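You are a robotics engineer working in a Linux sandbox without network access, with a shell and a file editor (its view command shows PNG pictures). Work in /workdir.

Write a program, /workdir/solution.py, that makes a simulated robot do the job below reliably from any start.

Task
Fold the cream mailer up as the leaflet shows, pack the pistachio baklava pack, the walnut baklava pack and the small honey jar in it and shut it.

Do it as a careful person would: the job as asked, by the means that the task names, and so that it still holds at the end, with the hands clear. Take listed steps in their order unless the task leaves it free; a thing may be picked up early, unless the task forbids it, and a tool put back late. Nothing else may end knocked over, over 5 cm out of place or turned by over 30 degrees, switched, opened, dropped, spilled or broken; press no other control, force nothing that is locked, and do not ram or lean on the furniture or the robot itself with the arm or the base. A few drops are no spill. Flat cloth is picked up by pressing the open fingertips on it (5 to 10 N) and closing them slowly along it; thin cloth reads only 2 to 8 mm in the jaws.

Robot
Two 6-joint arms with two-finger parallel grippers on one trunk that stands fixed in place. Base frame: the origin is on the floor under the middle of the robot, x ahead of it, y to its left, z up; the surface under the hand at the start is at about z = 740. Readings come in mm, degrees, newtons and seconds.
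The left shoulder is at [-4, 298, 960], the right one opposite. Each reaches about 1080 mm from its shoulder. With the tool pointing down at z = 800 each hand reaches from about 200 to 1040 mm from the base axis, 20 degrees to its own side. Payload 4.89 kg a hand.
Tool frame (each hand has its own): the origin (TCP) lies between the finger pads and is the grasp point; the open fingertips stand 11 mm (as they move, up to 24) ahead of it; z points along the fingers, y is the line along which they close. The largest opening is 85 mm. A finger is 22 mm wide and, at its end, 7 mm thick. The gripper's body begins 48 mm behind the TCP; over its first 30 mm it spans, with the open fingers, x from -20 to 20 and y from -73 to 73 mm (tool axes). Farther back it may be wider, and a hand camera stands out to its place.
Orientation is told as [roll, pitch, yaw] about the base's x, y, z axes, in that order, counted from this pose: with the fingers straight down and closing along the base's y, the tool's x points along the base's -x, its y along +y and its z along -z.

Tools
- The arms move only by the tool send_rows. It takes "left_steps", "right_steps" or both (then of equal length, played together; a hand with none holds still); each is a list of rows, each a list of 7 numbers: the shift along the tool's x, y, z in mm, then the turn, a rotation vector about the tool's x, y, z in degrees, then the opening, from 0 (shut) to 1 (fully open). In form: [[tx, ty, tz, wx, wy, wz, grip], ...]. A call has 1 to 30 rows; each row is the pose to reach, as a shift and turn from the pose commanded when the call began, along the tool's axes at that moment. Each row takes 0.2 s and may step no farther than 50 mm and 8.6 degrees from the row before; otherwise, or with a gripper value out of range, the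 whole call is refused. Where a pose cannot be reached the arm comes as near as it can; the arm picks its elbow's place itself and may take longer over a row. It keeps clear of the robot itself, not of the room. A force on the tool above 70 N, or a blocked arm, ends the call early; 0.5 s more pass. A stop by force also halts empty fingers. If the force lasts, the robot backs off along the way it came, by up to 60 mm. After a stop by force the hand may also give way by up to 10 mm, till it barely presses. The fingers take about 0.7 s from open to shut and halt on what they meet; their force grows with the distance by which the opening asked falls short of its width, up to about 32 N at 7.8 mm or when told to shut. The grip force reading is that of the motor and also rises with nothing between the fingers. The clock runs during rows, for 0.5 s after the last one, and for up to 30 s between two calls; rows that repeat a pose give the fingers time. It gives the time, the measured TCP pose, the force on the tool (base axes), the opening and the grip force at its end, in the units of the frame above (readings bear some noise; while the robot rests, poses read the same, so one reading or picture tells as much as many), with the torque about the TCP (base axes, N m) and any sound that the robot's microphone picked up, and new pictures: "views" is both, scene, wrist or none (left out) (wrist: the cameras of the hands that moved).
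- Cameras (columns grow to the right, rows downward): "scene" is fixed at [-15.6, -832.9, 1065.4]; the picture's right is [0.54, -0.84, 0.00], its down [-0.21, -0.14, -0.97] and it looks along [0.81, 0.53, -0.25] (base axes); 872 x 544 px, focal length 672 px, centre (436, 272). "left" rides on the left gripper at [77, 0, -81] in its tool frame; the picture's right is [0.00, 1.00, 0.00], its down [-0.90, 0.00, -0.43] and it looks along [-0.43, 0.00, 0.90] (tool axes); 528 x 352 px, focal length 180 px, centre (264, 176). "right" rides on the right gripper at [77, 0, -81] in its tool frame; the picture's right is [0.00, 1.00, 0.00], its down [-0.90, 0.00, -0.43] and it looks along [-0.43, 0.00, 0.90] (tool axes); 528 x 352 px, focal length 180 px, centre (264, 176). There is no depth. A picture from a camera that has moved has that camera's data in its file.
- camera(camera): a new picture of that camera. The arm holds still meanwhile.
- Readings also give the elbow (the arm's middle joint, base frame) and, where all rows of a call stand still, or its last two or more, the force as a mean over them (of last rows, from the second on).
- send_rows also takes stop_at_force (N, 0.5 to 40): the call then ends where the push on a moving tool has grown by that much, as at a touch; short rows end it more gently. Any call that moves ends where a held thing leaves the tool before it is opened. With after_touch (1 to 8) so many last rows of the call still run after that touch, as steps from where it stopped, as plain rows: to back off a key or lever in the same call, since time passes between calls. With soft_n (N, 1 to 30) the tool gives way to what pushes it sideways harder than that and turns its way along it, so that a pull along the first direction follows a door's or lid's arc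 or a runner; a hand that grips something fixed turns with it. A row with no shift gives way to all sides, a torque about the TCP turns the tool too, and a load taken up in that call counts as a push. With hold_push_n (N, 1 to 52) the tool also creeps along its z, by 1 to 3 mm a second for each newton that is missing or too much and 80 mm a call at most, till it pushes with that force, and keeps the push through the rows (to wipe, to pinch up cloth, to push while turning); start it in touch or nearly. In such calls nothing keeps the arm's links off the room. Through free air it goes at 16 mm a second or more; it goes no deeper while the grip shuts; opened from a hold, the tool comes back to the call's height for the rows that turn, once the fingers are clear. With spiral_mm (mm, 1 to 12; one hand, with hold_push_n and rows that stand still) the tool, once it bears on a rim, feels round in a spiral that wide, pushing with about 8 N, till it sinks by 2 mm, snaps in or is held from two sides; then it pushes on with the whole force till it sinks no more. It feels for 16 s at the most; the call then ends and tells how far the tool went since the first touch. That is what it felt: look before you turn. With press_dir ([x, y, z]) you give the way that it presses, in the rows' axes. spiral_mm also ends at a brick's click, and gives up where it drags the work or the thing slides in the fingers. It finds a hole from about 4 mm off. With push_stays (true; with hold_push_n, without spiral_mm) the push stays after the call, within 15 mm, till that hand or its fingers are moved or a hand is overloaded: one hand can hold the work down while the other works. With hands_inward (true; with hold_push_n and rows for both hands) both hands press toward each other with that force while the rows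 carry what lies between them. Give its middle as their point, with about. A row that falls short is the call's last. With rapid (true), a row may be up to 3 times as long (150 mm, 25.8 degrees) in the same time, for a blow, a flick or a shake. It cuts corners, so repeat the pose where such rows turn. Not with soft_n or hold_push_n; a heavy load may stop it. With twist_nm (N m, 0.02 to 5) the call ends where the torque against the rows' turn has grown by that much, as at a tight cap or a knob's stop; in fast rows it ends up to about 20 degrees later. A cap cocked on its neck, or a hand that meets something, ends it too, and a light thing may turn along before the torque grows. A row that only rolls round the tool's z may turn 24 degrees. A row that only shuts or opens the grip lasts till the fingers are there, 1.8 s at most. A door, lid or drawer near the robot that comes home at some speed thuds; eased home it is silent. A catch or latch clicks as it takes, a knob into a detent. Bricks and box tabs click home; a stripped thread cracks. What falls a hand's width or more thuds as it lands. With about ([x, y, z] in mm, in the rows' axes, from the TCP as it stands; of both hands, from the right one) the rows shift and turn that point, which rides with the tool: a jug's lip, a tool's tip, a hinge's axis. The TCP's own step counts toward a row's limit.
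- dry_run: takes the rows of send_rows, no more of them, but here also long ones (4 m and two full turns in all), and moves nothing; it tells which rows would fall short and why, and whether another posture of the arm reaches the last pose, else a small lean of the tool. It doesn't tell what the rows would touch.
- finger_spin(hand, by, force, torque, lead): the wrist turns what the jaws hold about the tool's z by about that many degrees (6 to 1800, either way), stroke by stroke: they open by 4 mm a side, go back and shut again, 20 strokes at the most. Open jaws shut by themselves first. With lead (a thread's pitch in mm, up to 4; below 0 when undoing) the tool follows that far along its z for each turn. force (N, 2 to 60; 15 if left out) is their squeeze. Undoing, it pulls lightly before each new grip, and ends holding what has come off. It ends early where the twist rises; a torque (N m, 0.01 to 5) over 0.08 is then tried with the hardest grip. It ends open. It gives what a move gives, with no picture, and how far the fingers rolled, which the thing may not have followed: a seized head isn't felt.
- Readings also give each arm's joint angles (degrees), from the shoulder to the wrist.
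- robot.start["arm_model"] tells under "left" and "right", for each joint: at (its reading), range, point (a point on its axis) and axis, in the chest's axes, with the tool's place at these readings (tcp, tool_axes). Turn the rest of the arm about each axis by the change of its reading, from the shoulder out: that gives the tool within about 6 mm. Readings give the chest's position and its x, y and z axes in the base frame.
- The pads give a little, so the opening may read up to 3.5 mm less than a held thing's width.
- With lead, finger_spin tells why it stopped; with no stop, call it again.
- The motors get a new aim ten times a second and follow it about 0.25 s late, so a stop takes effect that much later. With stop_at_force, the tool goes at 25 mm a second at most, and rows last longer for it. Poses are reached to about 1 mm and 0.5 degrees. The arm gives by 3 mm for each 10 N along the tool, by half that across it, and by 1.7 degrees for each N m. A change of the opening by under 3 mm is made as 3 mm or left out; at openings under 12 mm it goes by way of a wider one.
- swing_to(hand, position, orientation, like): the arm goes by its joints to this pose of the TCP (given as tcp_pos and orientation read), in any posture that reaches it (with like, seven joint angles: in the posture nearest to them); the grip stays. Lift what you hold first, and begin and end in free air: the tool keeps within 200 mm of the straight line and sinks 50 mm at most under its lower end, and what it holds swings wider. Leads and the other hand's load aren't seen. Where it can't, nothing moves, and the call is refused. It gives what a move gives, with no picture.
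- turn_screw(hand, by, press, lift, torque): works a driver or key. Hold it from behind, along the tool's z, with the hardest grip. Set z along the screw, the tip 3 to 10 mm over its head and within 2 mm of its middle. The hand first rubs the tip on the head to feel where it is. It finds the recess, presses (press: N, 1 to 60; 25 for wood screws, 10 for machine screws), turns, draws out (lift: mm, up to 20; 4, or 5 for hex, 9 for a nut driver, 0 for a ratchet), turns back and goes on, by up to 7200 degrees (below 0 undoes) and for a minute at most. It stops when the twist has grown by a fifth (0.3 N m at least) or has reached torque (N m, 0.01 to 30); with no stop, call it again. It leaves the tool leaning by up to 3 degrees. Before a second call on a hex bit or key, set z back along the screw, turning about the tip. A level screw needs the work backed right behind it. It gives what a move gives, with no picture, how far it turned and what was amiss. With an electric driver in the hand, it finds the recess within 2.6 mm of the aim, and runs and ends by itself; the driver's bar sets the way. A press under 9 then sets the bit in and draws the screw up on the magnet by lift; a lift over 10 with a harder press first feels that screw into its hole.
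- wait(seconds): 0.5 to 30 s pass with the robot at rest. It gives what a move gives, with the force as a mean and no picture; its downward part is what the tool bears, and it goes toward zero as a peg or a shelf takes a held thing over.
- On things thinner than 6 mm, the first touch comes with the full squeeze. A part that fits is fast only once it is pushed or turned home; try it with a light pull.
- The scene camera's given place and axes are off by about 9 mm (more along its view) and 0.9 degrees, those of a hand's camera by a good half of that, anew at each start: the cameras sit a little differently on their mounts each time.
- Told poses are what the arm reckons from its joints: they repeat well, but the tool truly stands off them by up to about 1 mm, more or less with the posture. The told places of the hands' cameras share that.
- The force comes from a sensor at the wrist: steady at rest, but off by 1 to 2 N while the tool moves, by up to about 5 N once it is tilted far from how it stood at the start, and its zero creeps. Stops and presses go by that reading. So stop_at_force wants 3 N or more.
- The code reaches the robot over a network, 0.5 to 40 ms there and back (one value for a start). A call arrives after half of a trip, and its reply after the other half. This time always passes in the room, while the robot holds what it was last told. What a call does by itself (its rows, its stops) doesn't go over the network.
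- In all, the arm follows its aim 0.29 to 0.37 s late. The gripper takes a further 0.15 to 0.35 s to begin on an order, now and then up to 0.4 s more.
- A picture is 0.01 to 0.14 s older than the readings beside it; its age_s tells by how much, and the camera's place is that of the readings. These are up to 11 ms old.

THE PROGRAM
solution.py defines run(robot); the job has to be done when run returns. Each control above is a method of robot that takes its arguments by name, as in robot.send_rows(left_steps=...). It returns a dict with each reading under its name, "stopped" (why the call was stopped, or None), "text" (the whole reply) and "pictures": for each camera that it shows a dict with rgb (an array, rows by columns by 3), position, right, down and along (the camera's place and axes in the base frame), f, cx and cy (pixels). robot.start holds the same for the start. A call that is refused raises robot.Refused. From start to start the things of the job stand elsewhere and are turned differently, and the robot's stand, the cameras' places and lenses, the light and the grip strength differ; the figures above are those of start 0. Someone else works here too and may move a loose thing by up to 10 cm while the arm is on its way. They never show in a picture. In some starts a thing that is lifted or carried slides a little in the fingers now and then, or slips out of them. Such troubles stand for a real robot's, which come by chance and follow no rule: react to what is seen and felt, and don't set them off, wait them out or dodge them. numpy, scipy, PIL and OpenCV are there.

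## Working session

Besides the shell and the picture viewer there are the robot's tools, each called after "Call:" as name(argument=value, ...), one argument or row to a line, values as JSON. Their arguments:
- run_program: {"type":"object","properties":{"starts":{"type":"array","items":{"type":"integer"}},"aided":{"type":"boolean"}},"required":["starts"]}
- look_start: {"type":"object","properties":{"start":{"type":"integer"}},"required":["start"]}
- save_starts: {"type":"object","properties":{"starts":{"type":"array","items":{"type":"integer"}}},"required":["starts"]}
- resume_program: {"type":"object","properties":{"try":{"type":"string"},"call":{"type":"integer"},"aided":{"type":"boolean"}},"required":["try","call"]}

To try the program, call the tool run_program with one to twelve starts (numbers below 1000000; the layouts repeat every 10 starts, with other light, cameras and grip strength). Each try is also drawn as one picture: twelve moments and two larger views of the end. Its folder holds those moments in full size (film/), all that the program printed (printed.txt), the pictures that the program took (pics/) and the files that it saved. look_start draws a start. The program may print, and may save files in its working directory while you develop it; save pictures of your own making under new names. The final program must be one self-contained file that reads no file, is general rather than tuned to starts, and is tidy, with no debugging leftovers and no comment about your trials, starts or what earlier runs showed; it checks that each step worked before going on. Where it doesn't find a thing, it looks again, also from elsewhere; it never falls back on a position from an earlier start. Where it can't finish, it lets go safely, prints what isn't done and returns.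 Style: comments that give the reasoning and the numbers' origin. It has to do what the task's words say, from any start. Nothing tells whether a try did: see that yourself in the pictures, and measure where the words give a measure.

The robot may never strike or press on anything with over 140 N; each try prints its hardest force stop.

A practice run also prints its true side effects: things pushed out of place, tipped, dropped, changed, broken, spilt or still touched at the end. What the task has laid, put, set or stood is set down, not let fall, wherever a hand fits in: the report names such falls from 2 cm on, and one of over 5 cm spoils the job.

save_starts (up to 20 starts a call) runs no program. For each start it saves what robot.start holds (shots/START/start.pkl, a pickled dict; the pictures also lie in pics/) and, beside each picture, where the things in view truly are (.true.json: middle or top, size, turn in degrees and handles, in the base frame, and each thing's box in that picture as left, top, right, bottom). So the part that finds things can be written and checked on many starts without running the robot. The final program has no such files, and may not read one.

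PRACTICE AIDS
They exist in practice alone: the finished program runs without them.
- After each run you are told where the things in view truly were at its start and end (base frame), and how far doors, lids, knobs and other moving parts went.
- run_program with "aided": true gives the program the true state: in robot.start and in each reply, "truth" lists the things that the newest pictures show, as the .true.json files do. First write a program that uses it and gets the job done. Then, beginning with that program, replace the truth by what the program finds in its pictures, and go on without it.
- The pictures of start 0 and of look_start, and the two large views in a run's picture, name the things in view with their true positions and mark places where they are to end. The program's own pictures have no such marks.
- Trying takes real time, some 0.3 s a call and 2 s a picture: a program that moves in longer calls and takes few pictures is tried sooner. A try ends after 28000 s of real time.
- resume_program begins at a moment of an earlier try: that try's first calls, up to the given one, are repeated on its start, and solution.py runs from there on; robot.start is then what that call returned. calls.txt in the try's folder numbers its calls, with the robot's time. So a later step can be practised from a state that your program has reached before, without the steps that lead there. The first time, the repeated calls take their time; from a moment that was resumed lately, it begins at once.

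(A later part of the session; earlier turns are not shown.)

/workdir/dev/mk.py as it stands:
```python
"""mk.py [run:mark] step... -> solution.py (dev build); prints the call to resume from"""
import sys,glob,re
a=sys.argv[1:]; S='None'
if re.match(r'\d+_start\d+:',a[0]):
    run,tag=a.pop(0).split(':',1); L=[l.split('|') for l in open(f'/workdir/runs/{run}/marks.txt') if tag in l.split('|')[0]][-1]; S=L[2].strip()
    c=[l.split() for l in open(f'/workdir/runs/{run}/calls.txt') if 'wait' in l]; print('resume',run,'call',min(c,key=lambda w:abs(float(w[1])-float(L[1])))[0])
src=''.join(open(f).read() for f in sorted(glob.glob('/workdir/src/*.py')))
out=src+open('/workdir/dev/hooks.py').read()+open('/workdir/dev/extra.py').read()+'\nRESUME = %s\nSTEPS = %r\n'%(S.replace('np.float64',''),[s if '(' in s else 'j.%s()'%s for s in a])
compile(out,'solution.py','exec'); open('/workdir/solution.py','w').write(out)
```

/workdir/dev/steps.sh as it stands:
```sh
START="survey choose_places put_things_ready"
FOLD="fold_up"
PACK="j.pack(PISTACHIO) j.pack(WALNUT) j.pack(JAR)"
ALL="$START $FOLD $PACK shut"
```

```bash
cd /workdir && cat src/35_items.py; cat dev/extra.py; cat dev/rl.sh
```

```text
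# ---------------------------------------------------------------- the things to pack

def prism(outline, height):
    return np.array([(x, y, z) for x, y in outline for z in (0, height)], float)


# Sizes as measured in pictures from the hand cameras.
CIRCLE = np.array([(np.cos(a), np.sin(a)) for a in np.radians(np.arange(0, 360, 15))])
PACK_SHAPE = prism([(44, 22), (-44, 22), (-44, -22), (44, -22)], 28)
JAR_SHAPE = prism(21 * CIRCLE, 33)
JAR_LETTERS, JAR_LABEL, JAR_RIM = (prism(radius * CIRCLE, 33)[1::2] for radius in (10, 18, 20))
PISTACHIO, WALNUT, JAR = 'pistachio baklava pack', 'walnut baklava pack', 'small honey jar'
# name: (shape, hue, hue tolerance, least saturation): green, red and amber
THINGS = {PISTACHIO: (PACK_SHAPE, 110, 40, 0.25), WALNUT: (PACK_SHAPE, 0, 17, 0.38),
          JAR: (JAR_SHAPE, 42, 22, 0.42)}


def colour_mask(view, name):
    """Pixels of a thing's colour, once the grey of the table has taken out the colour cast."""
    rgb = cv2.GaussianBlur(view.rgb, (0, 0), 0.6)
    top = rgb.max(2)
    pale = (rgb.min(2) > 0.72 * top) & (top > 50) & (top < 235)
    if pale.any():
        grey = np.median(rgb[pale], axis=0)
        rgb = rgb * (grey.mean() / grey)
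    hue, saturation, value = cv2.split(cv2.cvtColor(rgb, cv2.COLOR_RGB2HSV))
    _, own_hue, tolerance, least = THINGS[name]
    return (abs(wrap(hue - own_hue)) < tolerance) & (saturation > least) & (saturation * value > 8)


def on_table_mask(view, name, edge, level=0.0):
    """The floor is brown like the honey, so what lies before the table's edge is left out."""
    pixels = np.dstack(np.indices(view.light.shape)[::-1])
    return colour_mask(view, name) & (relative(edge, view.ground(pixels, level))[..., 1] > 3)


def centred(points):
    return points - (points.min(0) + points.max(0)) / 2


def widened(mask):
    return cv2.dilate(mask.astype(np.uint8), np.ones((2, 2), np.uint8))


def climb(score, x, strides):
    """Pattern search: the best x near the given one, and its score."""
    best = score(x)
    moves = np.vstack([np.eye(len(x)), -np.eye(len(x))])
    for stride in strides:
        for _ in range(12):
            higher, trial = max(((score(x + stride * m), x + stride * m) for m in moves), key=first)
            if higher <= best:
                break
            best, x = higher, trial
    return x, best


def fit_pack(view, blob, level):
    """Pose at which a pack standing at `level` best covers a blob of its colour, and the overlap."""
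    zoom = 4                                # drawn finer than the pixels, for a smooth overlap
    corner = blob.min(0) - 40
    size = (blob.max(0) - corner + 41)[::-1]

    def drawn(pixels):
        fine = np.round((pixels - corner + 0.5) * zoom - 0.5).clip(-9999, 9999).astype(np.int32)
        return cv2.fillConvexPoly(np.zeros(size * zoom, np.uint8), cv2.convexHull(fine), 1)

    def overlap(pose):
        model = drawn(view.project(on_table(pose, PACK_SHAPE + level * Z)))
        return np.count_nonzero(model & seen) / np.count_nonzero(model | seen)

    seen = drawn(np.vstack([blob + 0.25, blob - 0.25]))     # the hull covers the lettering too
    middle = view.ground(blob.mean(0), level + 15)[:2]
    start = max((np.r_[middle, yaw] for yaw in range(0, 180, 15)), key=overlap)
    return climb(overlap, start, (6, 3, 1.5, 0.7, 0.3))


def fit_jar(view, blob, level):
    """Pose at which the jar's outline and its label's rim best lie on lines near an amber blob.

    Lines serve better than shades, as the white label may be dark in the hand's shadow.
    """
    near_side = view.ground(blob.mean(0), level + 20)        # a slanting view shows no other
    pose = np.r_[(near_side + 15 * unit(near_side - view.eye))[:2], 0]
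    for reach, blur in ((24, 1.0), (3, 0.5)):
        rings = [view.project(on_table(pose, shape + level * Z)) for shape in (JAR_SHAPE, JAR_LABEL)]
        lines = [along_outline(convex(ring), 1) for ring in rings]
        pixels, across = (np.vstack(part) for part in zip(*lines))
        shifts = np.array([(x, y, 0) for x, y in product(np.linspace(-reach, reach, 25), repeat=2)])
        top = on_table(pose, (level + 30) * Z)
        moved = view.project(top + shifts) - view.project(top)
        match = view.response(pixels + moved[:, None], across, blur).mean(1)
        pose = pose + shifts[match.argmax()]
    return pose, match.max()


def blobs(view, mask, name, level):
    """The pixels of each patch of a mask that shows whole and is about the size of a thing."""
    count, labels = cv2.connectedComponents(widened(mask))
    for label in np.flatnonzero(np.bincount(labels[mask], minlength=count) > 9):
        blob = np.argwhere(mask & (labels == label))[:, ::-1]
        spot = view.ground(blob.mean(0), level)
        size = np.ptp(blob, axis=0).max() / np.ptp(view.project(spot + THINGS[name][0]), axis=0).max()
        if norm(spot - view.eye) < 900 and 0.3 < size < 1.7 and view.shows(blob, 1).all():
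            yield blob


def find_thing(view, name, edge, expected=None, level=0.0):
    """Best (pose, match) of a thing standing on the table in this view, or None."""
    mask = on_table_mask(view, name, edge, level)
    # A jar's outline matches by a half or more and clutter by about 0.4; a pack overlaps by about 0.9.
    fit, enough = (fit_jar, 0.47) if name == JAR else (fit_pack, 0.78)
    fits = [fit(view, blob, level) for blob in blobs(view, mask, name, level)]
    if name == JAR and expected is not None:
        # From straight above only its cap's rim is amber: too thin for a blob, but telling.
        pose, match = fit_jar(view, view.project(on_table(expected, [(level + 20) * Z])), level)
        rim = view.project(on_table(pose, JAR_RIM + level * Z))
        fits.append((pose, match + 0.1 * (view.sample(widened(mask), rim[None]).mean() > 0.15)))
    return max((fit for fit in fits if fit[1] > enough), key=last, default=None)


def fit_tumbled(views, name, edge, spot, card):
    """(middle, axes) of a thing near a spot, however it lies, from its outline in several views; or None.

    `card` are points on the mailer, whose walls may hide some of the outline.
    """
    shape, seen = centred(THINGS[name][0]), []
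    for view in views:
        # Thin fringes of other things' edges may have its colour too.
        mask = cv2.morphologyEx(on_table_mask(view, name, edge).astype(np.uint8), cv2.MORPH_OPEN, np.ones((2, 2)))
        mask = np.roll(mask > 0, (-1, -1), (0, 1))      # an even kernel has shifted it
        near = [blob for blob in blobs(view, mask, name, 30) if norm(view.ground(blob.mean(0), 30) - spot) < 170]
        if near:
            blob = max(near, key=len)
            rims = cKDTree(view.project(card[card[:, 2] > TABLE + 55]))
            whole = rims.query(blob[(blob @ CIRCLE.T).argmax(0)])[0] > 4
            seen.append((view, blob, (blob @ CIRCLE.T).max(0) + 0.8, whole))        # the blurred rim lacks the colour
    if len(seen) < 2:
        return None

    def misfit(x):      # of the outline's tangents, in pixels
        axes, beyond = cv2.Rodrigues(x[3:])[0], []
        for view, _, shown, whole in seen:
            tangents = view.project(x[:3] + shape @ axes.T) @ CIRCLE.T
            coloured = (name != JAR) | (shape[:, :2] @ ((view.eye - x[:3]) @ axes)[:2] >= 0)        # not a jar's ends
            missing = np.maximum(tangents[coloured].max(0) - shown, 0)      # also where it is too dark
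            beyond += [np.arctan(missing) * np.where(whole, 1, 0.2) + np.minimum(tangents.max(0) - shown, 0)]
        # It rests on the table, the box's floor or a pack; a jar, whose outline hardly tells, on its side.
        lowest = x[2] + (shape @ axes[2]).min() - TABLE
        return np.r_[np.concatenate(beyond), min(abs(lowest - 1), abs(lowest - 31)), 30 * axes[2, 2] * (name == JAR)]

    middle = seen[0][0].ground(seen[0][1].mean(0), 30)
    rolls = (90,) if name == JAR else (5, 50, 95, 140)
    starts = Rotation.from_euler('xyz', list(product(rolls, (-35, 0, 35), (0, 45, 90, 135))), degrees=True)
    fit = min((least_squares(misfit, np.r_[middle, start], x_scale=[30, 30, 30, 1, 1, 1], max_nfev=25)
               for start in starts.as_rotvec()), key=lambda fit: fit.cost)
    middle, axes = fit.x[:3], cv2.Rodrigues(fit.x[3:])[0]
    # The outline leaves open which end is the top: the paler one, with the lettering or the cap.
    topward = 0
    for view, blob, _, _ in seen:
        hull = np.argwhere(cv2.fillConvexPoly(np.zeros_like(view.light), cv2.convexHull(blob.astype(np.int32)), 1))
        _, second, brightest = np.sort(view.rgb[tuple(hull.T)] + 1).T
        foot, top = view.project(np.array([middle, middle + axes[:, 2]]))
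        topward += second / brightest @ (hull - hull.mean(0))[:, ::-1] @ (top - foot)
    print('  tumbled', len(seen), np.sqrt(np.mean(fit.fun ** 2)), middle, axes[:, 2], axes[:, 0], topward)      # dev
    if (axes[2, 2] if abs(axes[2, 2]) > 0.75 else topward) < 0:
        axes = axes * [1, -1, -1]
    return (middle, axes) if np.mean(fit.fun ** 2) < 2 else None


def find_dropped(views, name, edge, spot, card):
    """As `fit_tumbled`, but an upright jar shows little amber: that is known by two views that agree."""
    for level in (0, CARD + 28) if name == JAR else ():     # on the table or the floor, or on a pack
        poses = []
        for view in views:
            pose, match = find_thing(view, name, edge, spot, level) or (spot, 0)
            top = view.project(on_table(pose, JAR_LETTERS + level * Z))
            if match > 0.55 and view.sample(widened(colour_mask(view, name)), top[None]).mean() < 0.7:
                poses.append(pose)      # amber on top, it would be lying on its side
        print('  upright?', level, poses)        # dev
        for a, b in combinations(poses, 2):
            if norm(a - b) < 6:
                return on_table((a + b) / 2, (level + 17) * Z), np.eye(3)
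    return fit_tumbled(views, name, edge, spot, card)


def looks_like_table(view, points, edge):
    """Whether the picture has the table's own tint and about its brightness at all these points."""
    rgb = np.log(cv2.GaussianBlur(view.rgb, (0, 0), 1.2) + 12)
    middle = relative(edge, points.mean(0))[0]
    grid = [(middle + x, y, 0) for x in range(-200, 201, 20) for y in range(20, 300, 20)]
    around = view.project(on_table(edge, grid))
    table = np.median(view.sample(rgb, around[view.shows(around, 1)][None])[0], axis=0)
    change = view.sample(rgb, view.project(points)[None])[0] - table
    # In logarithms, so that a shadow (half the light) changes all three colours alike.
    return np.ptp(change, axis=1).max() < 0.2 and -0.7 < change.mean(1).min() and change.mean(1).max() < 0.45
def keep(self, hand, v, fit, doubted):
    tb = true_box() if TRUTH else None
    KEEP.append(dict(camera=hand, picture=v.picture, hands={h: (*self.arms.pose(h), self.arms.gap(h)) for h in HANDS}, fix=self.arms.fix[hand], box=self.box.copy(), angles=dict(self.angles), tbox=tb, tang=true_angles(False), seen=list(true_angles()), edge=self.edge, things={n: TRUTH.get(n) for n in THINGS}, doubted=doubted, spreads=self.spreads(doubted), fit=tuple(fit)))
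    def off(a, b): d = a - b; d[2] = wrap(d[2]); d[:2] = d[:2] @ turn(Z, b[2])[:2, :2]; return d
    T = true_angles()
    print('see', len(KEEP) - 1, hand[0], 'm %.2f' % fit.match, 'moved', off(fit.pose, self.box).round(), *(['err', off(fit.pose, tb).round(), ' '.join('%s%+.0f' % (short(n), fit.angles[n] - T[n]) for n in self.spreads(doubted) if n in T and abs(fit.angles[n] - T[n]) > 5), '|', changed()] if TRUTH else [' '.join('%s=%.0f' % (short(n), fit.angles[n]) for n in self.spreads(doubted) if abs(fit.angles[n] - self.angles[n]) > 3)]))
Job.keep = keep
Job.mark = mark
def grab(self, hand, v, **more):
    KEEP.append(dict(camera=hand, picture=v.picture, hands={h: (*self.arms.pose(h), self.arms.gap(h)) for h in HANDS}, fix=self.arms.fix[hand], box=self.box.copy(), edge=self.edge, side=self.side, angles=dict(self.angles), tbox=true_box() if TRUTH else None, things={n: TRUTH.get(n) for n in THINGS}, **more))
def held(self, hand, name, tcp, R):
    if not self.arms.grips(hand): return print('  lost', name)
    v = self.arms.view(hand); load = self.arms.load[hand]; grab(self, hand, v, held=name, load=load)
    if name in SEEN:
        p, Q = self.arms.pose(hand); mid = (load.min(0) + load.max(0)) / 2; t = TRUTH[name]
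        print('  held', len(KEEP) - 1, 'off (tool)', (np.array(t['centre']) - p) @ Q - mid, 'tilt', t.get('tilt'))
Job.held = held
def inside(self, name, v, seen):
    grab(self, HAND_OF[self.side], v, inside=name)
    t = TRUTH.get(name)
    print('  inside', len(KEEP) - 1, name[:4], None if seen is None else ('%.2f' % seen[1], relative(self.box, on_table(seen[0], 0 * Z))[:2]), 'true', relative(true_box(), t['centre']) if t else '')
Job.inside = inside
def slow_roll(j, side, box=None, every=3):
    if box: j.box = np.array(box)
    h = HAND_OF[side]; a = j.arms; a.opening[h] = 85
    rows = a.steps(h, [(*j.in_base(side, *p[:2]), p[2]) for p in SIDE_LIFT + SIDE_OVER + SIDE_DOWN + SIDE_PINCH], 8)
    for i in [24] + list(range(24 + every, len(rows) + every, every)):
        part = rows[:i] if i == 24 else rows[i - every:i]
        a.play({h: part}); a.view(h); p, R, g = part[-1]
        j.note('row %d tip %s want %.0f gap %.1f' % (i, relative(j.box, p + tip_ahead(g) * R[:, 2]) - [side * g / 2, 0, 0], g, a.gap(h)), h)
def show(j):
    for c in ('left','right','scene'): j.arms.view(c)
    print('TRUE', true_box(), ' '.join('%s=%.1f' % (short(k), a) for k, a in true_angles(False).items()))
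def rest_of_roll(j, side=1):
    h = HAND_OF[side]; p, R = j.arms.pose(h)
    print('gap', j.arms.gap(h), 'tcp in true box', relative(true_box(), p), 'nominal', SIDE_PINCH[-1][0], 'yaw', turn_vector(R @ j.in_base(side, *SIDE_PINCH[-1][:2], true_box())[1].T))
    tcp, R, gap = jaws(75, 30, 8, 13, 20)
    j.work(side, [(tcp, R)], gap, rest=2); j.note('opened'); show(j)
    above = STRIP_PRESS[0] + 10 * Z, STRIP_PRESS[1]
    j.work(side, [(tcp - 85 * R[:, 2], R, gap)], stride=20); show(j)
    j.work(side, [above, STRIP_PRESS], stride=20); show(j)
    j.arms.press(h, 24, 11); j.note('pressed'); show(j); print('tip', relative(true_box(), j.arms.pose(h)[0]), STRIP_PRESS[0])
    j.leave(side, [0, 0, 40]); show(j)
def rock(j, side, dx, dy, n, N=24):
    h = HAND_OF[side]; tcp, R = j.arms.aim[h]; B = turn(Z, j.box[2])
    way = [(tcp + B @ [dx * s, dy * s, 0], R) for s in (1, 1, -1, -1) * n + (0,)]
    j.arms.move(h, way, rest=3, hold_push_n=N, press_dir=(R.T @ -Z).tolist(), push_stays=True)
    j.note('rocked %s %s' % (dx, dy)); show(j); print(relative(true_box(), j.arms.pose(h)[0]))
def chain(j, tag, side=1):
    j.arms.view('scene'); j.arms.view(HAND_OF[-side]); j.arms.view(HAND_OF[side]); T = true_angles(False); o, t, i = (T[n, side] for n in ('outer', 'top', 'inner')); r = np.radians(np.cumsum([o, t, i])); L = np.array([60.9, 6.9, 59])
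    print(tag, 'o %.1f t %.1f i %.1f back %.1f foot x %.2f z %.2f' % (o, t, i, T['back'], 93.3 + L @ np.cos(r), 1.5 + L @ np.sin(r)), 'F', j.arms.force(HAND_OF[side]) @ turn(Z, j.box[2]), 'gap %.1f' % j.arms.gap(HAND_OF[side]), relative(j.box, j.arms.pose(HAND_OF[side])[0]))
def repinch(j, side=1, drags=(2, 4, 6)):
    h = HAND_OF[side]; j.leave(side, [0, 0, 20]); chain(j, 'left')
    tcp, R, gap = jaws(75, 30, 8, 13, 20)
    j.work(side, [(tcp - 85 * R[:, 2], R, gap)], stride=20, rest=2); j.work(side, [(tcp, R, gap)], stride=10); chain(j, 'astride')
    j.work(side, SIDE_PINCH, stride=3, rest=4); chain(j, 'pinched')
    for d in drags:
        j.work(side, [jaws(89, 0, 8, 13 - d, 20)], rest=2); chain(j, 'drag %d' % d)
    j.work(side, [jaws(75, 30, 8, 13 - d, 20)], rest=2); chain(j, 'opened')
    above = STRIP_PRESS[0] + 10 * Z, STRIP_PRESS[1]
    j.work(side, [(tcp - 85 * R[:, 2], R, gap), above, STRIP_PRESS], stride=20); chain(j, 'over')
    j.arms.press(h, 24, 11); chain(j, 'pressed'); j.leave(side, [0, 0, 40]); chain(j, 'end')
def wall_help(j, side=1):
    chain(j, 'start'); j.release(); chain(j, 'released')
    way = [pushing(BACK_KEYS, 'back', a) for a in (58, 70, 80, 84, 88, 92, 96)]
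    j.approach(-side, way[0], [90, 30, 60])
    j.work(-side, way[:2])
    for p in way[2:]:
        j.work(-side, [p], rest=2); chain(j, 'wall')
def repinch2(j, side=1, z=20, drags=(6, 10, 14, 18, 22), dx=0):
    h = HAND_OF[side]; j.leave(side, [0, 0, 20])
    tcp, R, gap = jaws(75, 30, 8, z, 20)
    j.work(side, [(tcp - 85 * R[:, 2], R, gap)], stride=20, rest=2); j.work(side, [(tcp, R, gap)], stride=10); chain(j, 'astride')
    j.work(side, [jaws(80 + dx, 14, 8, z, 20), jaws(90 + dx, 0, 8, z, 20)], stride=3, rest=4); chain(j, 'pinched')
    for d in drags:
        j.work(side, [jaws(90 + dx, 0, 8, z - d, 20)], stride=2, rest=2); chain(j, 'drag %d' % d)
def deaf(j):
    seat = j.seat_tabs
    def quiet(side):
        c = j.arms.clicks; seat(side); j.arms.clicks = c
    j.seat_tabs = quiet
def tell(j):
    j.arms.view('scene'); print('TRUE', true_box(), ' '.join('%s=%.1f' % (short(k), a) for k, a in true_angles(False).items()), [(n[:4], relative(true_box(), TRUTH[n]['centre']), wrap(TRUTH[n]['yaw'] - true_box()[2] - 90, 180)) for n in THINGS if n in TRUTH])
def after_drag(j, side=-1):
    h = HAND_OF[side]; a = j.arms
    def st(tag): chain(j, '%s t=%.1f' % (tag, a.readings['t']), side); print('    true tcp', relative(true_box(), a.pose(h)[0]), 'box err', apart(true_box(), j.box))
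    print(a.robot.start['text'])
    st('dragged'); print(a.grip(h, ASTRIDE_SIDE[2])['text']); st('opened')
    j.work(side, [OVER_SIDE, (STRIP_PRESS[0] + 10 * Z, STRIP_PRESS[1]), STRIP_PRESS], stride=20); st('over')
    print(a.press(h, 24, 11)['text']); st('pressed'); j.leave(side, [0, 0, 40]); st('left')
def slow_right(j, side, name):
    a = j.arms; h = HAND_OF[side]; way = [pushing(WALL_KEYS[name], name, x) for x in (58, 70, 80, 88, 95)]
    away = [90, 30, 60] if name == 'back' else [0, -15, 50]
    j.approach(side, way[0], away); j.note('approached')
    rows = a.steps(h, [(*j.in_base(side, *p), 0) for p in way], 12); print(len(rows), 'rows')
    for r in rows:
        a.play({h: [r]}); j.note('  row %s holder %s' % (relative(j.box, r[0]), relative(j.box, a.pose(OTHER[h])[0])))
def slow_saw(j):
    side, arms = j.side, j.arms
    j.box = j.folding_place.copy(); j.see_blank('left'); print('box', j.box, 'true', true_box(), 'edge', [j.edge_y(x) - EDGE_Y for x in (-150, 150)])
    edge, under = j.edge_y(), pushing(BACK_KEYS, 'back', 42)
    tilts = np.arange(0, 38, 4)
    j.approach(side, under, [110, 10, 40]); j.note('appr R', 'right')
    j.approach(-side, see_saw(edge, 0), [0, -10, 25], 85); j.note('appr L', 'right')
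    for part in (tilts[:2], tilts[2:4], tilts[4:6], tilts[6:8], tilts[8:]):
        r = j.work(-side, [see_saw(edge, tilt) for tilt in part], 85, 6, rest=1); j.note('tilt %d' % part[-1], 'right'); h = HAND_OF[-side]; print('   err', arms.pose(h)[0] - arms.aim[h][0], turn_vector(arms.pose(h)[1] @ arms.aim[h][1].T), arms.readings[h + '_joint angles'], 'spare', spare_reach(h, *arms.aim[h]), 't', r['t'])
    j.arms.wait(1); j.note('waited', 'right')
    j.work(side, [(under[0] + [70, 10, 5], under[1])], rest=1); j.note('near', 'right')
    j.work(side, [(under[0] + [35, 5, 2.5], under[1])], rest=1); j.note('half', 'right')
    j.work(side, [under], rest=1); j.note('under', 'right')
    j.work(-side, [see_saw(edge, tilt - 6) for tilt in tilts[::-1]], 85, 6); j.note('back', 'right')
def drop(j, **when):
    """open the fingers once, where the load first comes within so many mm of its goal (level distance)"""
    fly = j.arms.fly; a = j.arms
    def dropping(hand, way, stride=45.0, rest=1):
        key = j.carried and j.carried[0]
        if a.load[hand] is None or key not in when: return fly(hand, way, stride, rest)
        far = when.pop(key); steps = a.steps(hand, way, 8); k = next(i for i, s in enumerate(steps) if norm((s[0] - steps[-1][0])[:2]) <= far)
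        a.play({hand: steps[2:k + 1:3] + steps[k:k + 1] * 2}); g = a.opening[hand]; p, R = a.aim[hand]
        print('  DROP', j.carried, relative(j.box, p), 'height', (p + a.load[hand] @ R.T)[:, 2].min() - TABLE)
        a.move(hand, [(p, R, 60)], rest=2); r = a.move(hand, [(p, R, g)], rest=3); a.aim[hand] = a.pose(hand)
        a.view(hand); a.view('scene'); t = TRUTH[j.carried]; print('  LIES', relative(j.box, t['centre']), t.get('tilt'), wrap(t['yaw'] - j.box[2]))
        return r
    a.fly = dropping
def deeper(j, by):
    global holding
    old = holding
    def holding(name, pose, tilt, level=0.0): return old(name, pose, tilt, level - by)
def lying(self, hand, name, views, lie):
    for v in views: KEEP.append(dict(camera=hand, picture=v.picture, hands=v.hands, fix=self.arms.fix[hand], edge=self.edge, box=self.box.copy(), lying=name, spot=on_table(self.things[name], 30 * Z), things={n: TRUTH.get(n) for n in THINGS}))
    t = TRUTH.get(name)
    print('  lying', len(KEEP) - len(views), len(views), name[:4], None if lie is None else (relative(self.box, lie[0]), 'tilt %.0f' % np.degrees(np.arccos(lie[1][2, 2]))), *(('true', relative(self.box, t['centre']), t.get('tilt')) if t else ()))
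Job.lying = lying
_vi = View.__init__
def _view_init(self, camera, picture, hands, *a): _vi(self, camera, picture, hands, *a); self.hands = hands
View.__init__ = _view_init
def drop2(j, **when):
    """at a thing's next carries: go to (x, y, z, rx, ry, rz) in the mirrored box frame and open the fingers"""
    travel = j.travel; a = j.arms
    def dropping(hand, tcp, R, gap):
        key = j.carried and j.carried[0]
        if a.load[hand] is None or not when.get(key) or not j.encloses(tcp): return travel(hand, tcp, R, gap)
        d = np.array(when[key].pop(0), float); p = on_table(j.box, d[:3] * [j.side, 1, 1]); B = turn(Z, j.box[2])
        R = cv2.Rodrigues(np.radians(B @ (np.r_[d[3:], 0, 0, 0][:3] * [1, j.side, j.side])))[0] @ R
        travel(hand, p, R, gap)
        if not a.grips(hand): return
        print('  DROP', j.carried, d, 'height', (p + a.load[hand] @ R.T)[:, 2].min() - TABLE)
        a.move(hand, [(p, R, 70)], rest=2); a.move(hand, [(p, R, gap)], rest=3); a.aim[hand] = a.pose(hand)
    j.travel = dropping
grep -v "force on the tool changed\|  seen\|  held\|upright?\|  gap\|  lost\|  down\|^see\|  pick" /workdir/runs/$1*/log.txt -h | cut -c1-150
```

```bash
cd /workdir && . dev/steps.sh; python3 dev/mk.py '089_start59:fold_up' 'drop2(j,p=[(-58,-9,110)],w=[(35,-15,110,0,0,70)],s=[(-50,-34,115,0,0,0),(62,-30,115)])' $PACK 'tell(j)'
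```

```text
resume 089_start59 call 208
```

Call:
resume_program(
  try="089_start59",
  call=208,
  aided=true,
)

```text
start 59: the program ran to its end; ended at 1328 s after 413 calls; force stops 0; side effects: gift walnut was dropped, not set down; gift honey was dropped, not set down; walnut baklava pack was let fall 7 cm into its place; small honey jar was let fall 7 cm into its place; picture: runs/099_start59/film.png
truly, at the start (base frame, mm): cream mailer middle [746.0, 281.0, 741.0], turned -82.0 degrees; pistachio baklava pack middle [931.0, 489.0, 754.0], turned 4.0 degrees; cream mailer inside top [750.0, 281.0, 743.0], turned -82.0 degrees; walnut baklava pack middle [735.0, 563.0, 754.0], turned 151.0 degrees; small honey jar middle [735.0, 10.0, 756.0], turned -177.0 degrees; cream mailer right front ear middle [677.0, 155.0, 741.0], turned to -0.0 degrees (shut 90.0, open 0.0); cream mailer right inner wall middle [772.0, 92.0, 741.0], turned to 0.0 degrees (shut 90.0, open 0.0); cream mailer right wall top middle [767.0, 125.0, 741.0], turned to 0.0 degrees (shut 90.0, open 0.0); cream mailer right outer wall middle [763.0, 158.0, 741.0], turned to -0.0 degrees (shut 90.0, open 0.0); cream mailer front wall middle [660.0, 269.0, 741.0], turned to 0.0 degrees (shut 90.0, open 0.0); cream mailer left front ear middle [645.0, 383.0, 741.0], turned to -0.0 degrees (shut 90.0, open 0.0); cream mailer left inner wall middle [719.0, 470.0, 741.0], turned to 0.0 degrees (shut 90.0, open 0.0); cream mailer left wall top middle [724.0, 437.0, 741.0], turned to 0.0 degrees (shut 90.0, open 0.0); cream mailer right back ear middle [846.0, 179.0, 741.0], turned to 0.0 degrees (shut 90.0, open 0.0); cream mailer left outer wall middle [728.0,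 404.0, 741.0], turned to -0.0 degrees (shut 90.0, open 0.0); cream mailer back wall middle [832.0, 293.0, 741.0], turned to -0.0 degrees (shut 90.0, open 0.0)
truly, at the end (base frame, mm): cream mailer middle [713.0, 424.0, 741.0], turned -90.0 degrees; pistachio baklava pack middle [714.0, 376.0, 757.0], turned 0.0 degrees; cream mailer inside top [717.0, 424.0, 743.0], turned -90.0 degrees; walnut baklava pack middle [715.0, 433.0, 757.0], turned -3.0 degrees; small honey jar middle [697.0, 488.0, 759.0], turned 113.0 degrees; cream mailer tuck flap middle [792.0, 424.0, 937.0], turned to -0.0 degrees (shut 90.0, open 0.0); cream mailer left wall top middle [713.0, 514.0, 803.0], turned to 88.2 degrees (shut 90.0, open 0.0); cream mailer left lid wing middle [776.0, 528.0, 858.0], turned to 8.3 degrees (shut 90.0, open 0.0); cream mailer lid middle [779.0, 424.0, 857.0], turned to -8.9 degrees (shut 90.0, open 0.0); cream mailer front wall middle [656.0, 425.0, 772.0], turned to 89.6 degrees (shut 90.0, open 0.0); cream mailer left inner wall middle [713.0, 511.0, 773.0], turned to 91.1 degrees (shut 90.0, open 0.0); cream mailer left outer wall middle [713.0, 518.0, 772.0], turned to 89.5 degrees (shut 90.0, open 0.0); cream mailer left back ear middle [745.0, 514.0, 771.0], turned to 89.5 degrees (shut 90.0, open 0.0); cream mailer right wall top middle [713.0, 334.0, 802.0], turned to 93.2 degrees (shut 90.0, open 0.0); cream mailer right lid wing middle [778.0, 320.0, 857.0], turned to 0.0 degrees (shut 90.0, open 0.0); cream mailer back wall middle [770.0, 424.0, 772.0], turned to 89.6 degrees (shut 90.0, open 0.0)
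truly, parts that move: cream mailer right front ear turns from 90 (shut) to 0 (open) degrees: -0 at the start, -0 to 89.5 on the way, 89.5 at the end; cream mailer right inner wall turns from 90 (shut) to 0 (open) degrees: 0 at the start, 0 to 86.1 on the way, 86.1 at the end; cream mailer right wall top turns from 90 (shut) to 0 (open) degrees: 0 at the start, 0 to 93.3 on the way, 93.2 at the end; cream mailer right outer wall turns from 90 (shut) to 0 (open) degrees: -0 at the start, -0 to 90.3 on the way, 89.6 at the end; cream mailer front wall turns from 90 (shut) to 0 (open) degrees: 0 at the start, 0 to 89.6 on the way, 89.6 at the end; cream mailer left front ear turns from 90 (shut) to 0 (open) degrees: -0 at the start, -0 to -0 on the way, -0 at the end; cream mailer left inner wall turns from 90 (shut) to 0 (open) degrees: 0 at the start, 0 to 92.2 on the way, 91.1 at the end; cream mailer left wall top turns from 90 (shut) to 0 (open) degrees: 0 at the start, 0 to 89.4 on the way, 88.2 at the end
TROUBLE j.pack(JAR) the small honey jar cannot be picked up
```

```bash
cd /workdir && sh dev/rl.sh 099 | head -80; ls runs/099_start59 runs/099_start59/film
```

```text
== drop2(j,p=[(-58,-9,110)],w=[(35,-15,110,0,0,70)],s=[(-50,-34,115,0,0,0),(62,-30,115)]) 511.8
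   ! stopped in row 8 (left hand): the held thing left the tool; the commanded pose is now the measured one
  tumbled 3 0.8489581752124769 [820.  500.1 763. ] [0.2 0.  1. ] [ 1.   0.1 -0.2] 130.99516322230969
  lying 1 3 pist (array([-251.2,  104.1,   23. ]), 'tilt 13') true [-253.2  109.    14. ] 0
  inside 6 pist ('0.95', array([18.6,  4.1])) true [19. -1. 17.]
  inside 8 pist ('0.94', array([43.1,  4.7])) true [43. -0. 17.]
== j.pack(PISTACHIO) 620.6
  DROP walnut baklava pack [ 35. -15. 110.   0.   0.  70.] height 75.01824258431839
  tumbled 3 0.8158432476962921 [696.  277.5 757.6] [-0.  0.  1.] [-0.4  0.9 -0. ] 208.52537216251204
  lying 10 3 waln (array([-36.2, -16.5,  17.6]), 'tilt 3') true [-35.7 -14.5  17. ] 0
  grip on left (array([-0.2, -0.1, -1. ]), array([ 0.4, -0.9,  0. ]), np.float64(58.53243985971757))
  gripped 43.9 58.53243985971757 [-0.3 -0.2  0.1]
  righted 13.226965763941482 17.868108388750958 [-199.9   -7.3   36.6]
  tumbled 3 0.912124366342932 [708.5 440.8 765.6] [0.3 0.  1. ] [ 1.   0.  -0.3] 626.0857936482957
  lying 14 3 waln (array([-199.5,   -5.1,   25.6]), 'tilt 17') true [-200.8   -0.7   14. ] 0
  inside 19 waln ('0.96', array([-17.8,   2.6])) true [-18.  -1.  17.]
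  inside 21 waln ('0.95', array([4.6, 2.4])) true [ 4. -0. 17.]
== j.pack(WALNUT) 755.9
  DROP small honey jar [-50. -34. 115.   0.   0.   0.] height 73.72852720037145
  lying 23 3 smal (array([ 49.8, -35.9,  48. ]), 'tilt 0') true [ 49.5 -33.3  47. ] 0
  grip on None None
  draw small honey jar right [-20.   34.6   0. ] 19.5
  lying 27 3 smal (array([32.6, -0.2, 48. ]), 'tilt 0') true [30.8  0.1 47. ] 0
  grip on left (array([ 0.,  0., -1.]), array([ 0.6, -0.8,  0. ]), np.float64(54.84017731985331))
  gripped 41.2 54.84017731985331 [0.  0.2 0.4]
  righted 9.61341379759219 0.0 [200.   -0.   30.8]
  lying 31 3 smal (array([200. ,   0.2,  17. ]), 'tilt 0') true [198.9   2.1  16. ] 0
  DROP small honey jar [ 62. -30. 115.] height 73.72852720037145
  lying 35 3 smal (array([-61.9, -34.8,  17. ]), 'tilt 0') true [-62.2 -32.9  19. ] 0
  grip on None None
  draw small honey jar left [ 9.9 17.4  0. ] 11.794527541382543
  lying 39 3 smal (array([-52.8, -17.5,  17. ]), 'tilt 0') true [-53.5 -16.9  19. ] 0
  grip on left (array([-0.2, -0.1, -1. ]), array([-0.6,  0.8,  0. ]), np.float64(54.84017731985331))
  gripped 54.8 54.84017731985331 [ 2.7 -2.9 12.7]
  lying 43 3 smal (array([-52.4, -17.4,  17. ]), 'tilt 0') true [-53.4 -16.9  19. ] 0
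  grip on left (array([-0.2, -0.1, -1. ]), array([-0.6,  0.8,  0. ]), np.float64(54.84017731985331))
  gripped 54.8 54.84017731985331 [ 1.8 -2.9 12.6]
  lying 47 3 smal (array([-52.5, -17.6,  17. ]), 'tilt 0') true [-53.2 -16.7  19. ] 0
  grip on left (array([-0.2, -0.1, -1. ]), array([-0.6,  0.8,  0. ]), np.float64(54.84017731985331))
  gripped 54.8 54.84017731985331 [ 2.7 -2.9 12.6]
  lying 51 3 smal (array([-52.4, -17.5,  17. ]), 'tilt 0') true [-53.  -16.9  19. ] 0
  grip on left (array([-0.2, -0.1, -1. ]), array([-0.6,  0.8,  0. ]), np.float64(54.84017731985331))
  gripped 55.6 54.84017731985331 [ 2.  -2.1 12.3]
  lying 55 3 smal (array([-52.7, -17.6,  17. ]), 'tilt 0') true [-53.2 -16.8  19. ] 0
  grip on left (array([-0.2, -0.1, -1. ]), array([-0.6,  0.8,  0. ]), np.float64(54.84017731985331))
  gripped 55.6 54.84017731985331 [ 1.4 -2.8 12.3]
  draw small honey jar left [-200.    -0.5    0. ] 17.084111973288334
  lying 58 3 smal (array([-249.3,  -16.3,   17. ]), 'tilt 0') true [-249.2  -15.3   19. ] 0
  lying 61 3 smal (array([-249. ,  -16.5,   17. ]), 'tilt 0') true [-249.2  -15.3   19. ] 0
  lying 64 3 smal (array([-248.7,  -16.5,   17. ]), 'tilt 0') true [-249.2  -15.3   19. ] 0
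  lying 67 3 smal (array([-248.8,  -16.5,   17. ]), 'tilt 0') true [-249.2  -15.3   19. ] 0
  lying 70 3 smal (array([-247.8,  -16.5,   17. ]), 'tilt 0') true [-249.2  -15.3   19. ] 0
  lying 73 3 smal (array([-248.3,  -16.1,   17. ]), 'tilt 0') true [-249.2  -15.3   19. ] 0
  lying 76 3 smal (array([-248.1,  -16.4,   17. ]), 'tilt 0') true [-249.2  -15.3   19. ] 0
TROUBLE j.pack(JAR) the small honey jar cannot be picked up
runs/099_start59:
calls.txt
film
film.png
keep.pkl
log.txt
marks.txt
pics
printed.txt
solution.py

runs/099_start59/film:
00_511s.png
01_571s.png
02_601s.png
03_671s.png
04_747s.png
05_788s.png
06_874s.png
07_921s.png
08_1025s.png
09_1140s.png
10_1200s.png
11_1328s.png
```

View /workdir/runs/099_start59/film.png

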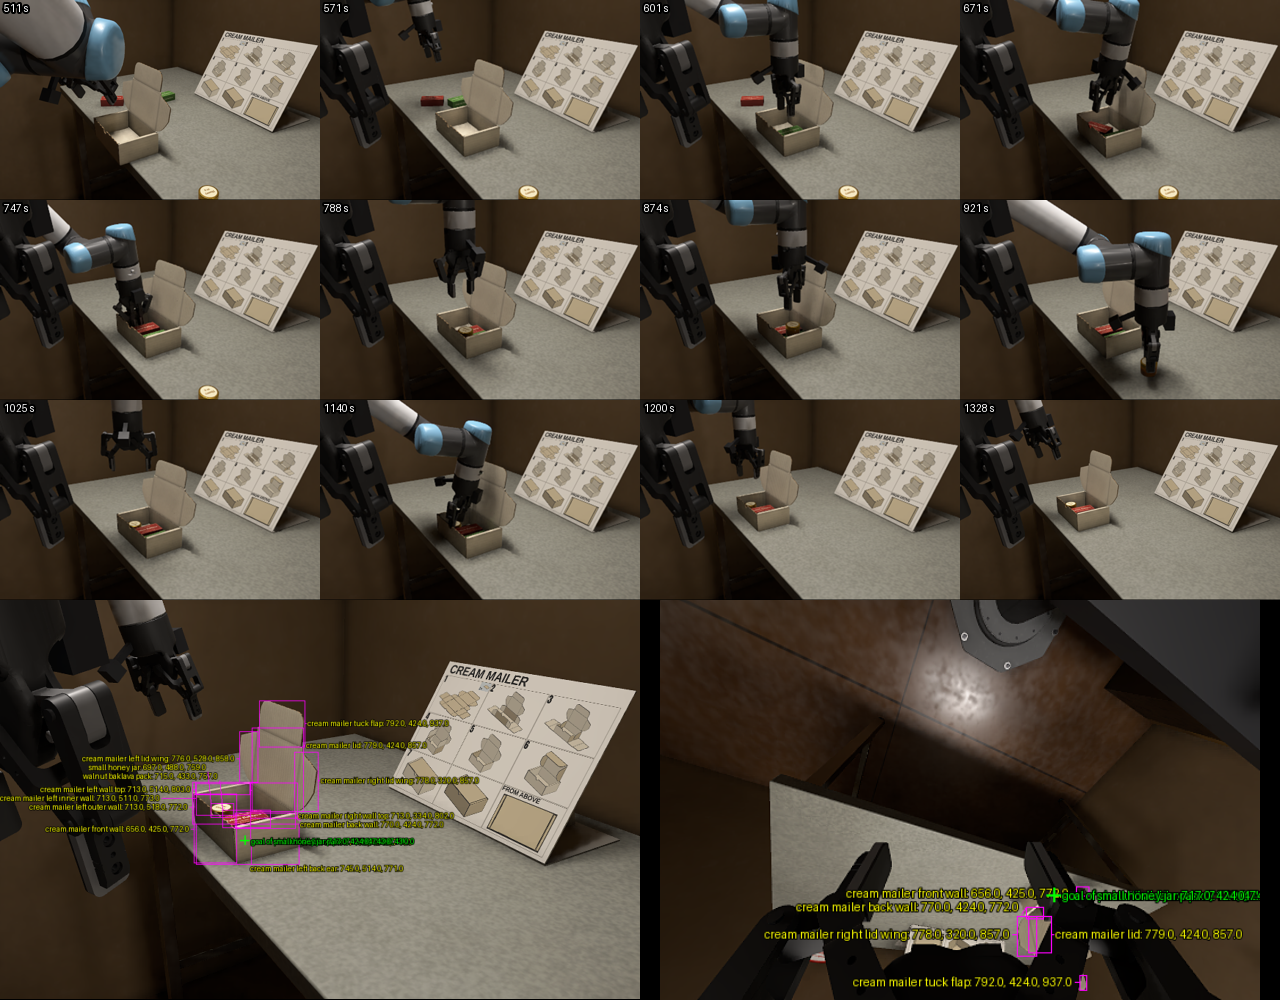

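```bash
cd /workdir; grep -l -i "let fall" runs/*/*.txt | head; for r in 091 094 095 096 098; do echo "--- $r"; sh dev/rl.sh $r | grep -i "DROP\|lying\|stopped\|inside\|==" | cut -c1-140; done
```

```text
--- 091
== drop2(j,p=[(-18,-25,110)],w=[(-40,-9,110,0,0,20)],s=[(-20,-10,115,40,0,0)]) 488.4
  DROP pistachio baklava pack [-18. -25. 110.] height 75.01824258431839
  lying 2 3 pist (array([-18.9, -17.5,  40.8]), 'tilt 47') true [-17.5 -17.1  44. ] 45
  lying 6 3 pist (array([200.1,   2.4,   9.8]), 'tilt 15') true [200.6  -1.2  14. ] 0
  inside 11 pist ('0.95', array([-17.2,   5.2])) true [-17.5  -0.5  17. ]
  inside 13 pist ('0.93', array([-45.8,   3.4])) true [-44.4  -0.5  17. ]
== j.pack(PISTACHIO) 644.8
  DROP walnut baklava pack [-40.  -9. 110.   0.   0.  20.] height 77.59126020301505
  lying 15 3 waln (array([-41.1,   0.3,  44.1]), 'tilt 6') true [-39.7  -2.1  45. ] 0
  lying 19 3 waln (array([199.7,   1. ,  10.3]), 'tilt 13') true [200.4  -1.9  14. ] 0
  inside 24 waln ('0.94', array([18.4,  4.4])) true [18.7 -0.2 17. ]
  inside 26 waln ('0.95', array([-4.7,  4.2])) true [-5.1 -0.3 17. ]
== j.pack(WALNUT) 778.2
  DROP small honey jar [-20. -10. 115.  40.   0.   0.] height 70.37484759910217
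  lying 28 3 smal None true [-20.8  -3.1  47. ] 0
--- 094
== drop2(j,p=[(82,-9,110),(98,-9,110)],w=[(-22,-9,110),(-80,-9,110,0,0,60)],s=[(21,-10,115),(94,-10,115)]) 488.4
  DROP pistachio baklava pack [ 82.  -9. 110.] height 75.01824258431839
  lying 2 3 pist (array([69. , -5. , 24.6]), 'tilt 92') true [67.6 -6.1 25. ] 90
  lying 6 3 pist (array([39. ,  5.8, 24.8]), 'tilt 92') true [39.5  4.  25. ] 90
  lying 10 3 pist (array([220.4,   5.5,  12.9]), 'tilt 14') true [220.4   3.7  14. ] 0
  DROP pistachio baklava pack [ 98.  -9. 110.] height 75.01824258431839
  lying 14 3 pist (array([142.7,  -4.4,  12. ]), 'tilt 8') true [142.2  -6.7  14. ] 180
  inside 19 pist ('0.94', array([-17.2,   4. ])) true [-17.2  -1.5  17. ]
  inside 21 pist ('0.94', array([-42.1,   3.9])) true [-41.5   0.3  17. ]
== j.pack(PISTACHIO) 749.2
  DROP walnut baklava pack [-22.  -9. 110.] height 77.59126020301505
  lying 23 3 waln (array([-21. ,  -2.6,  43.8]), 'tilt 2') true [-20.1  -3.6  45. ] 0
  lying 27 3 waln (array([200.3,  -0.1,  12.8]), 'tilt 12') true [200.1  -1.7  14. ] 0
  DROP walnut baklava pack [-80.  -9. 110.   0.   0.  60.] height 75.01824258431839
  lying 31 3 waln (array([-70.7,  -7.7,  67.9]), 'tilt 33') true [-70.   -8.3  69. ] 33
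  lying 35 3 waln (array([201.4,  -1.3,  11.7]), 'tilt 12') true [202.4  -3.8  14. ] 0
  inside 40 waln ('0.94', array([18.2,  2. ])) true [17.9 -1.7 17. ]
  inside 42 waln ('0.95', array([-2.5,  1.9])) true [-3.6 -1.9 17. ]
== j.pack(WALNUT) 971.8
  DROP small honey jar [ 21. -10. 115.] height 74.06688091592537
  lying 44 3 smal (array([58.6, -9.5, 22.1]), 'tilt 11') true [ 56.6 -10.1  24. ] 89
  lying 48 3 smal (array([201.5,  -2.4,  17. ]), 'tilt 0') true [200.7  -4.9  21. ] 89
  lying 52 3 smal (array([197.3,  -1. ,  17. ]), 'tilt 0') true [197.4  -3.5  21. ] 89
--- 095
== drop2(j,s=[(21,-10,115),(94,-10,115)]) 975.7
  DROP small honey jar [ 21. -10. 115.] height 74.06688091592537
  lying 1 3 smal (array([ 58. , -10. ,  23.9]), 'tilt 90') true [ 56.7 -10.   24. ] 89
  lying 6 3 smal (array([183.3, -15.8,  17. ]), 'tilt 0') true [181.8 -15.8  16. ] 0
  DROP small honey jar [ 94. -10. 115.] height 73.72852720037145
  lying 10 3 smal (array([109.1, -11.5,  25.9]), 'tilt 89') true [111.4 -10.1  21. ] 90
  lying 15 3 smal (array([182.7,  -9.7,  17. ]), 'tilt 0') true [181.9  -9.3  16. ] 0
  inside 20 smal ('0.71', array([48.6, -7.8])) true [47.8 -9.7 19. ]
== j.pack(JAR) 1201.0
== tell(j) 1204.7
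--- 096
  lying 0 3 smal (array([378.8, -23.8,  17. ]), 'tilt 0') true [378.8 -22.1  16. ] 0
   ! stopped in row 16 (left hand): the held thing left the tool; the commanded pose is now the measured one
  lying 4 3 smal (array([ 50.6, -35.4,  53.4]), 'tilt 86') true [ 50.8 -32.9  52. ] 89
--- 098
== drop2(j,p=[(-58,-9,110)],w=[(35,-15,110,0,0,70)],s=[(-50,-34,115,0,0,0),(62,-30,115)]) 511.8
  DROP pistachio baklava pack [-58.  -9. 110.] height 75.35219487220309
  lying 2 3 pist (array([52.4, -4.6, 24. ]), 'tilt 112') true [55.3 -7.9 17. ] 0
  lying 6 3 pist (array([37.5, -6.9, 12.5]), 'tilt 83') true [37.7 -8.4 17. ] 0
  lying 10 3 pist (array([22.6,  4.6, 24.3]), 'tilt 16') true [21.3  1.4 17. ] 0
```

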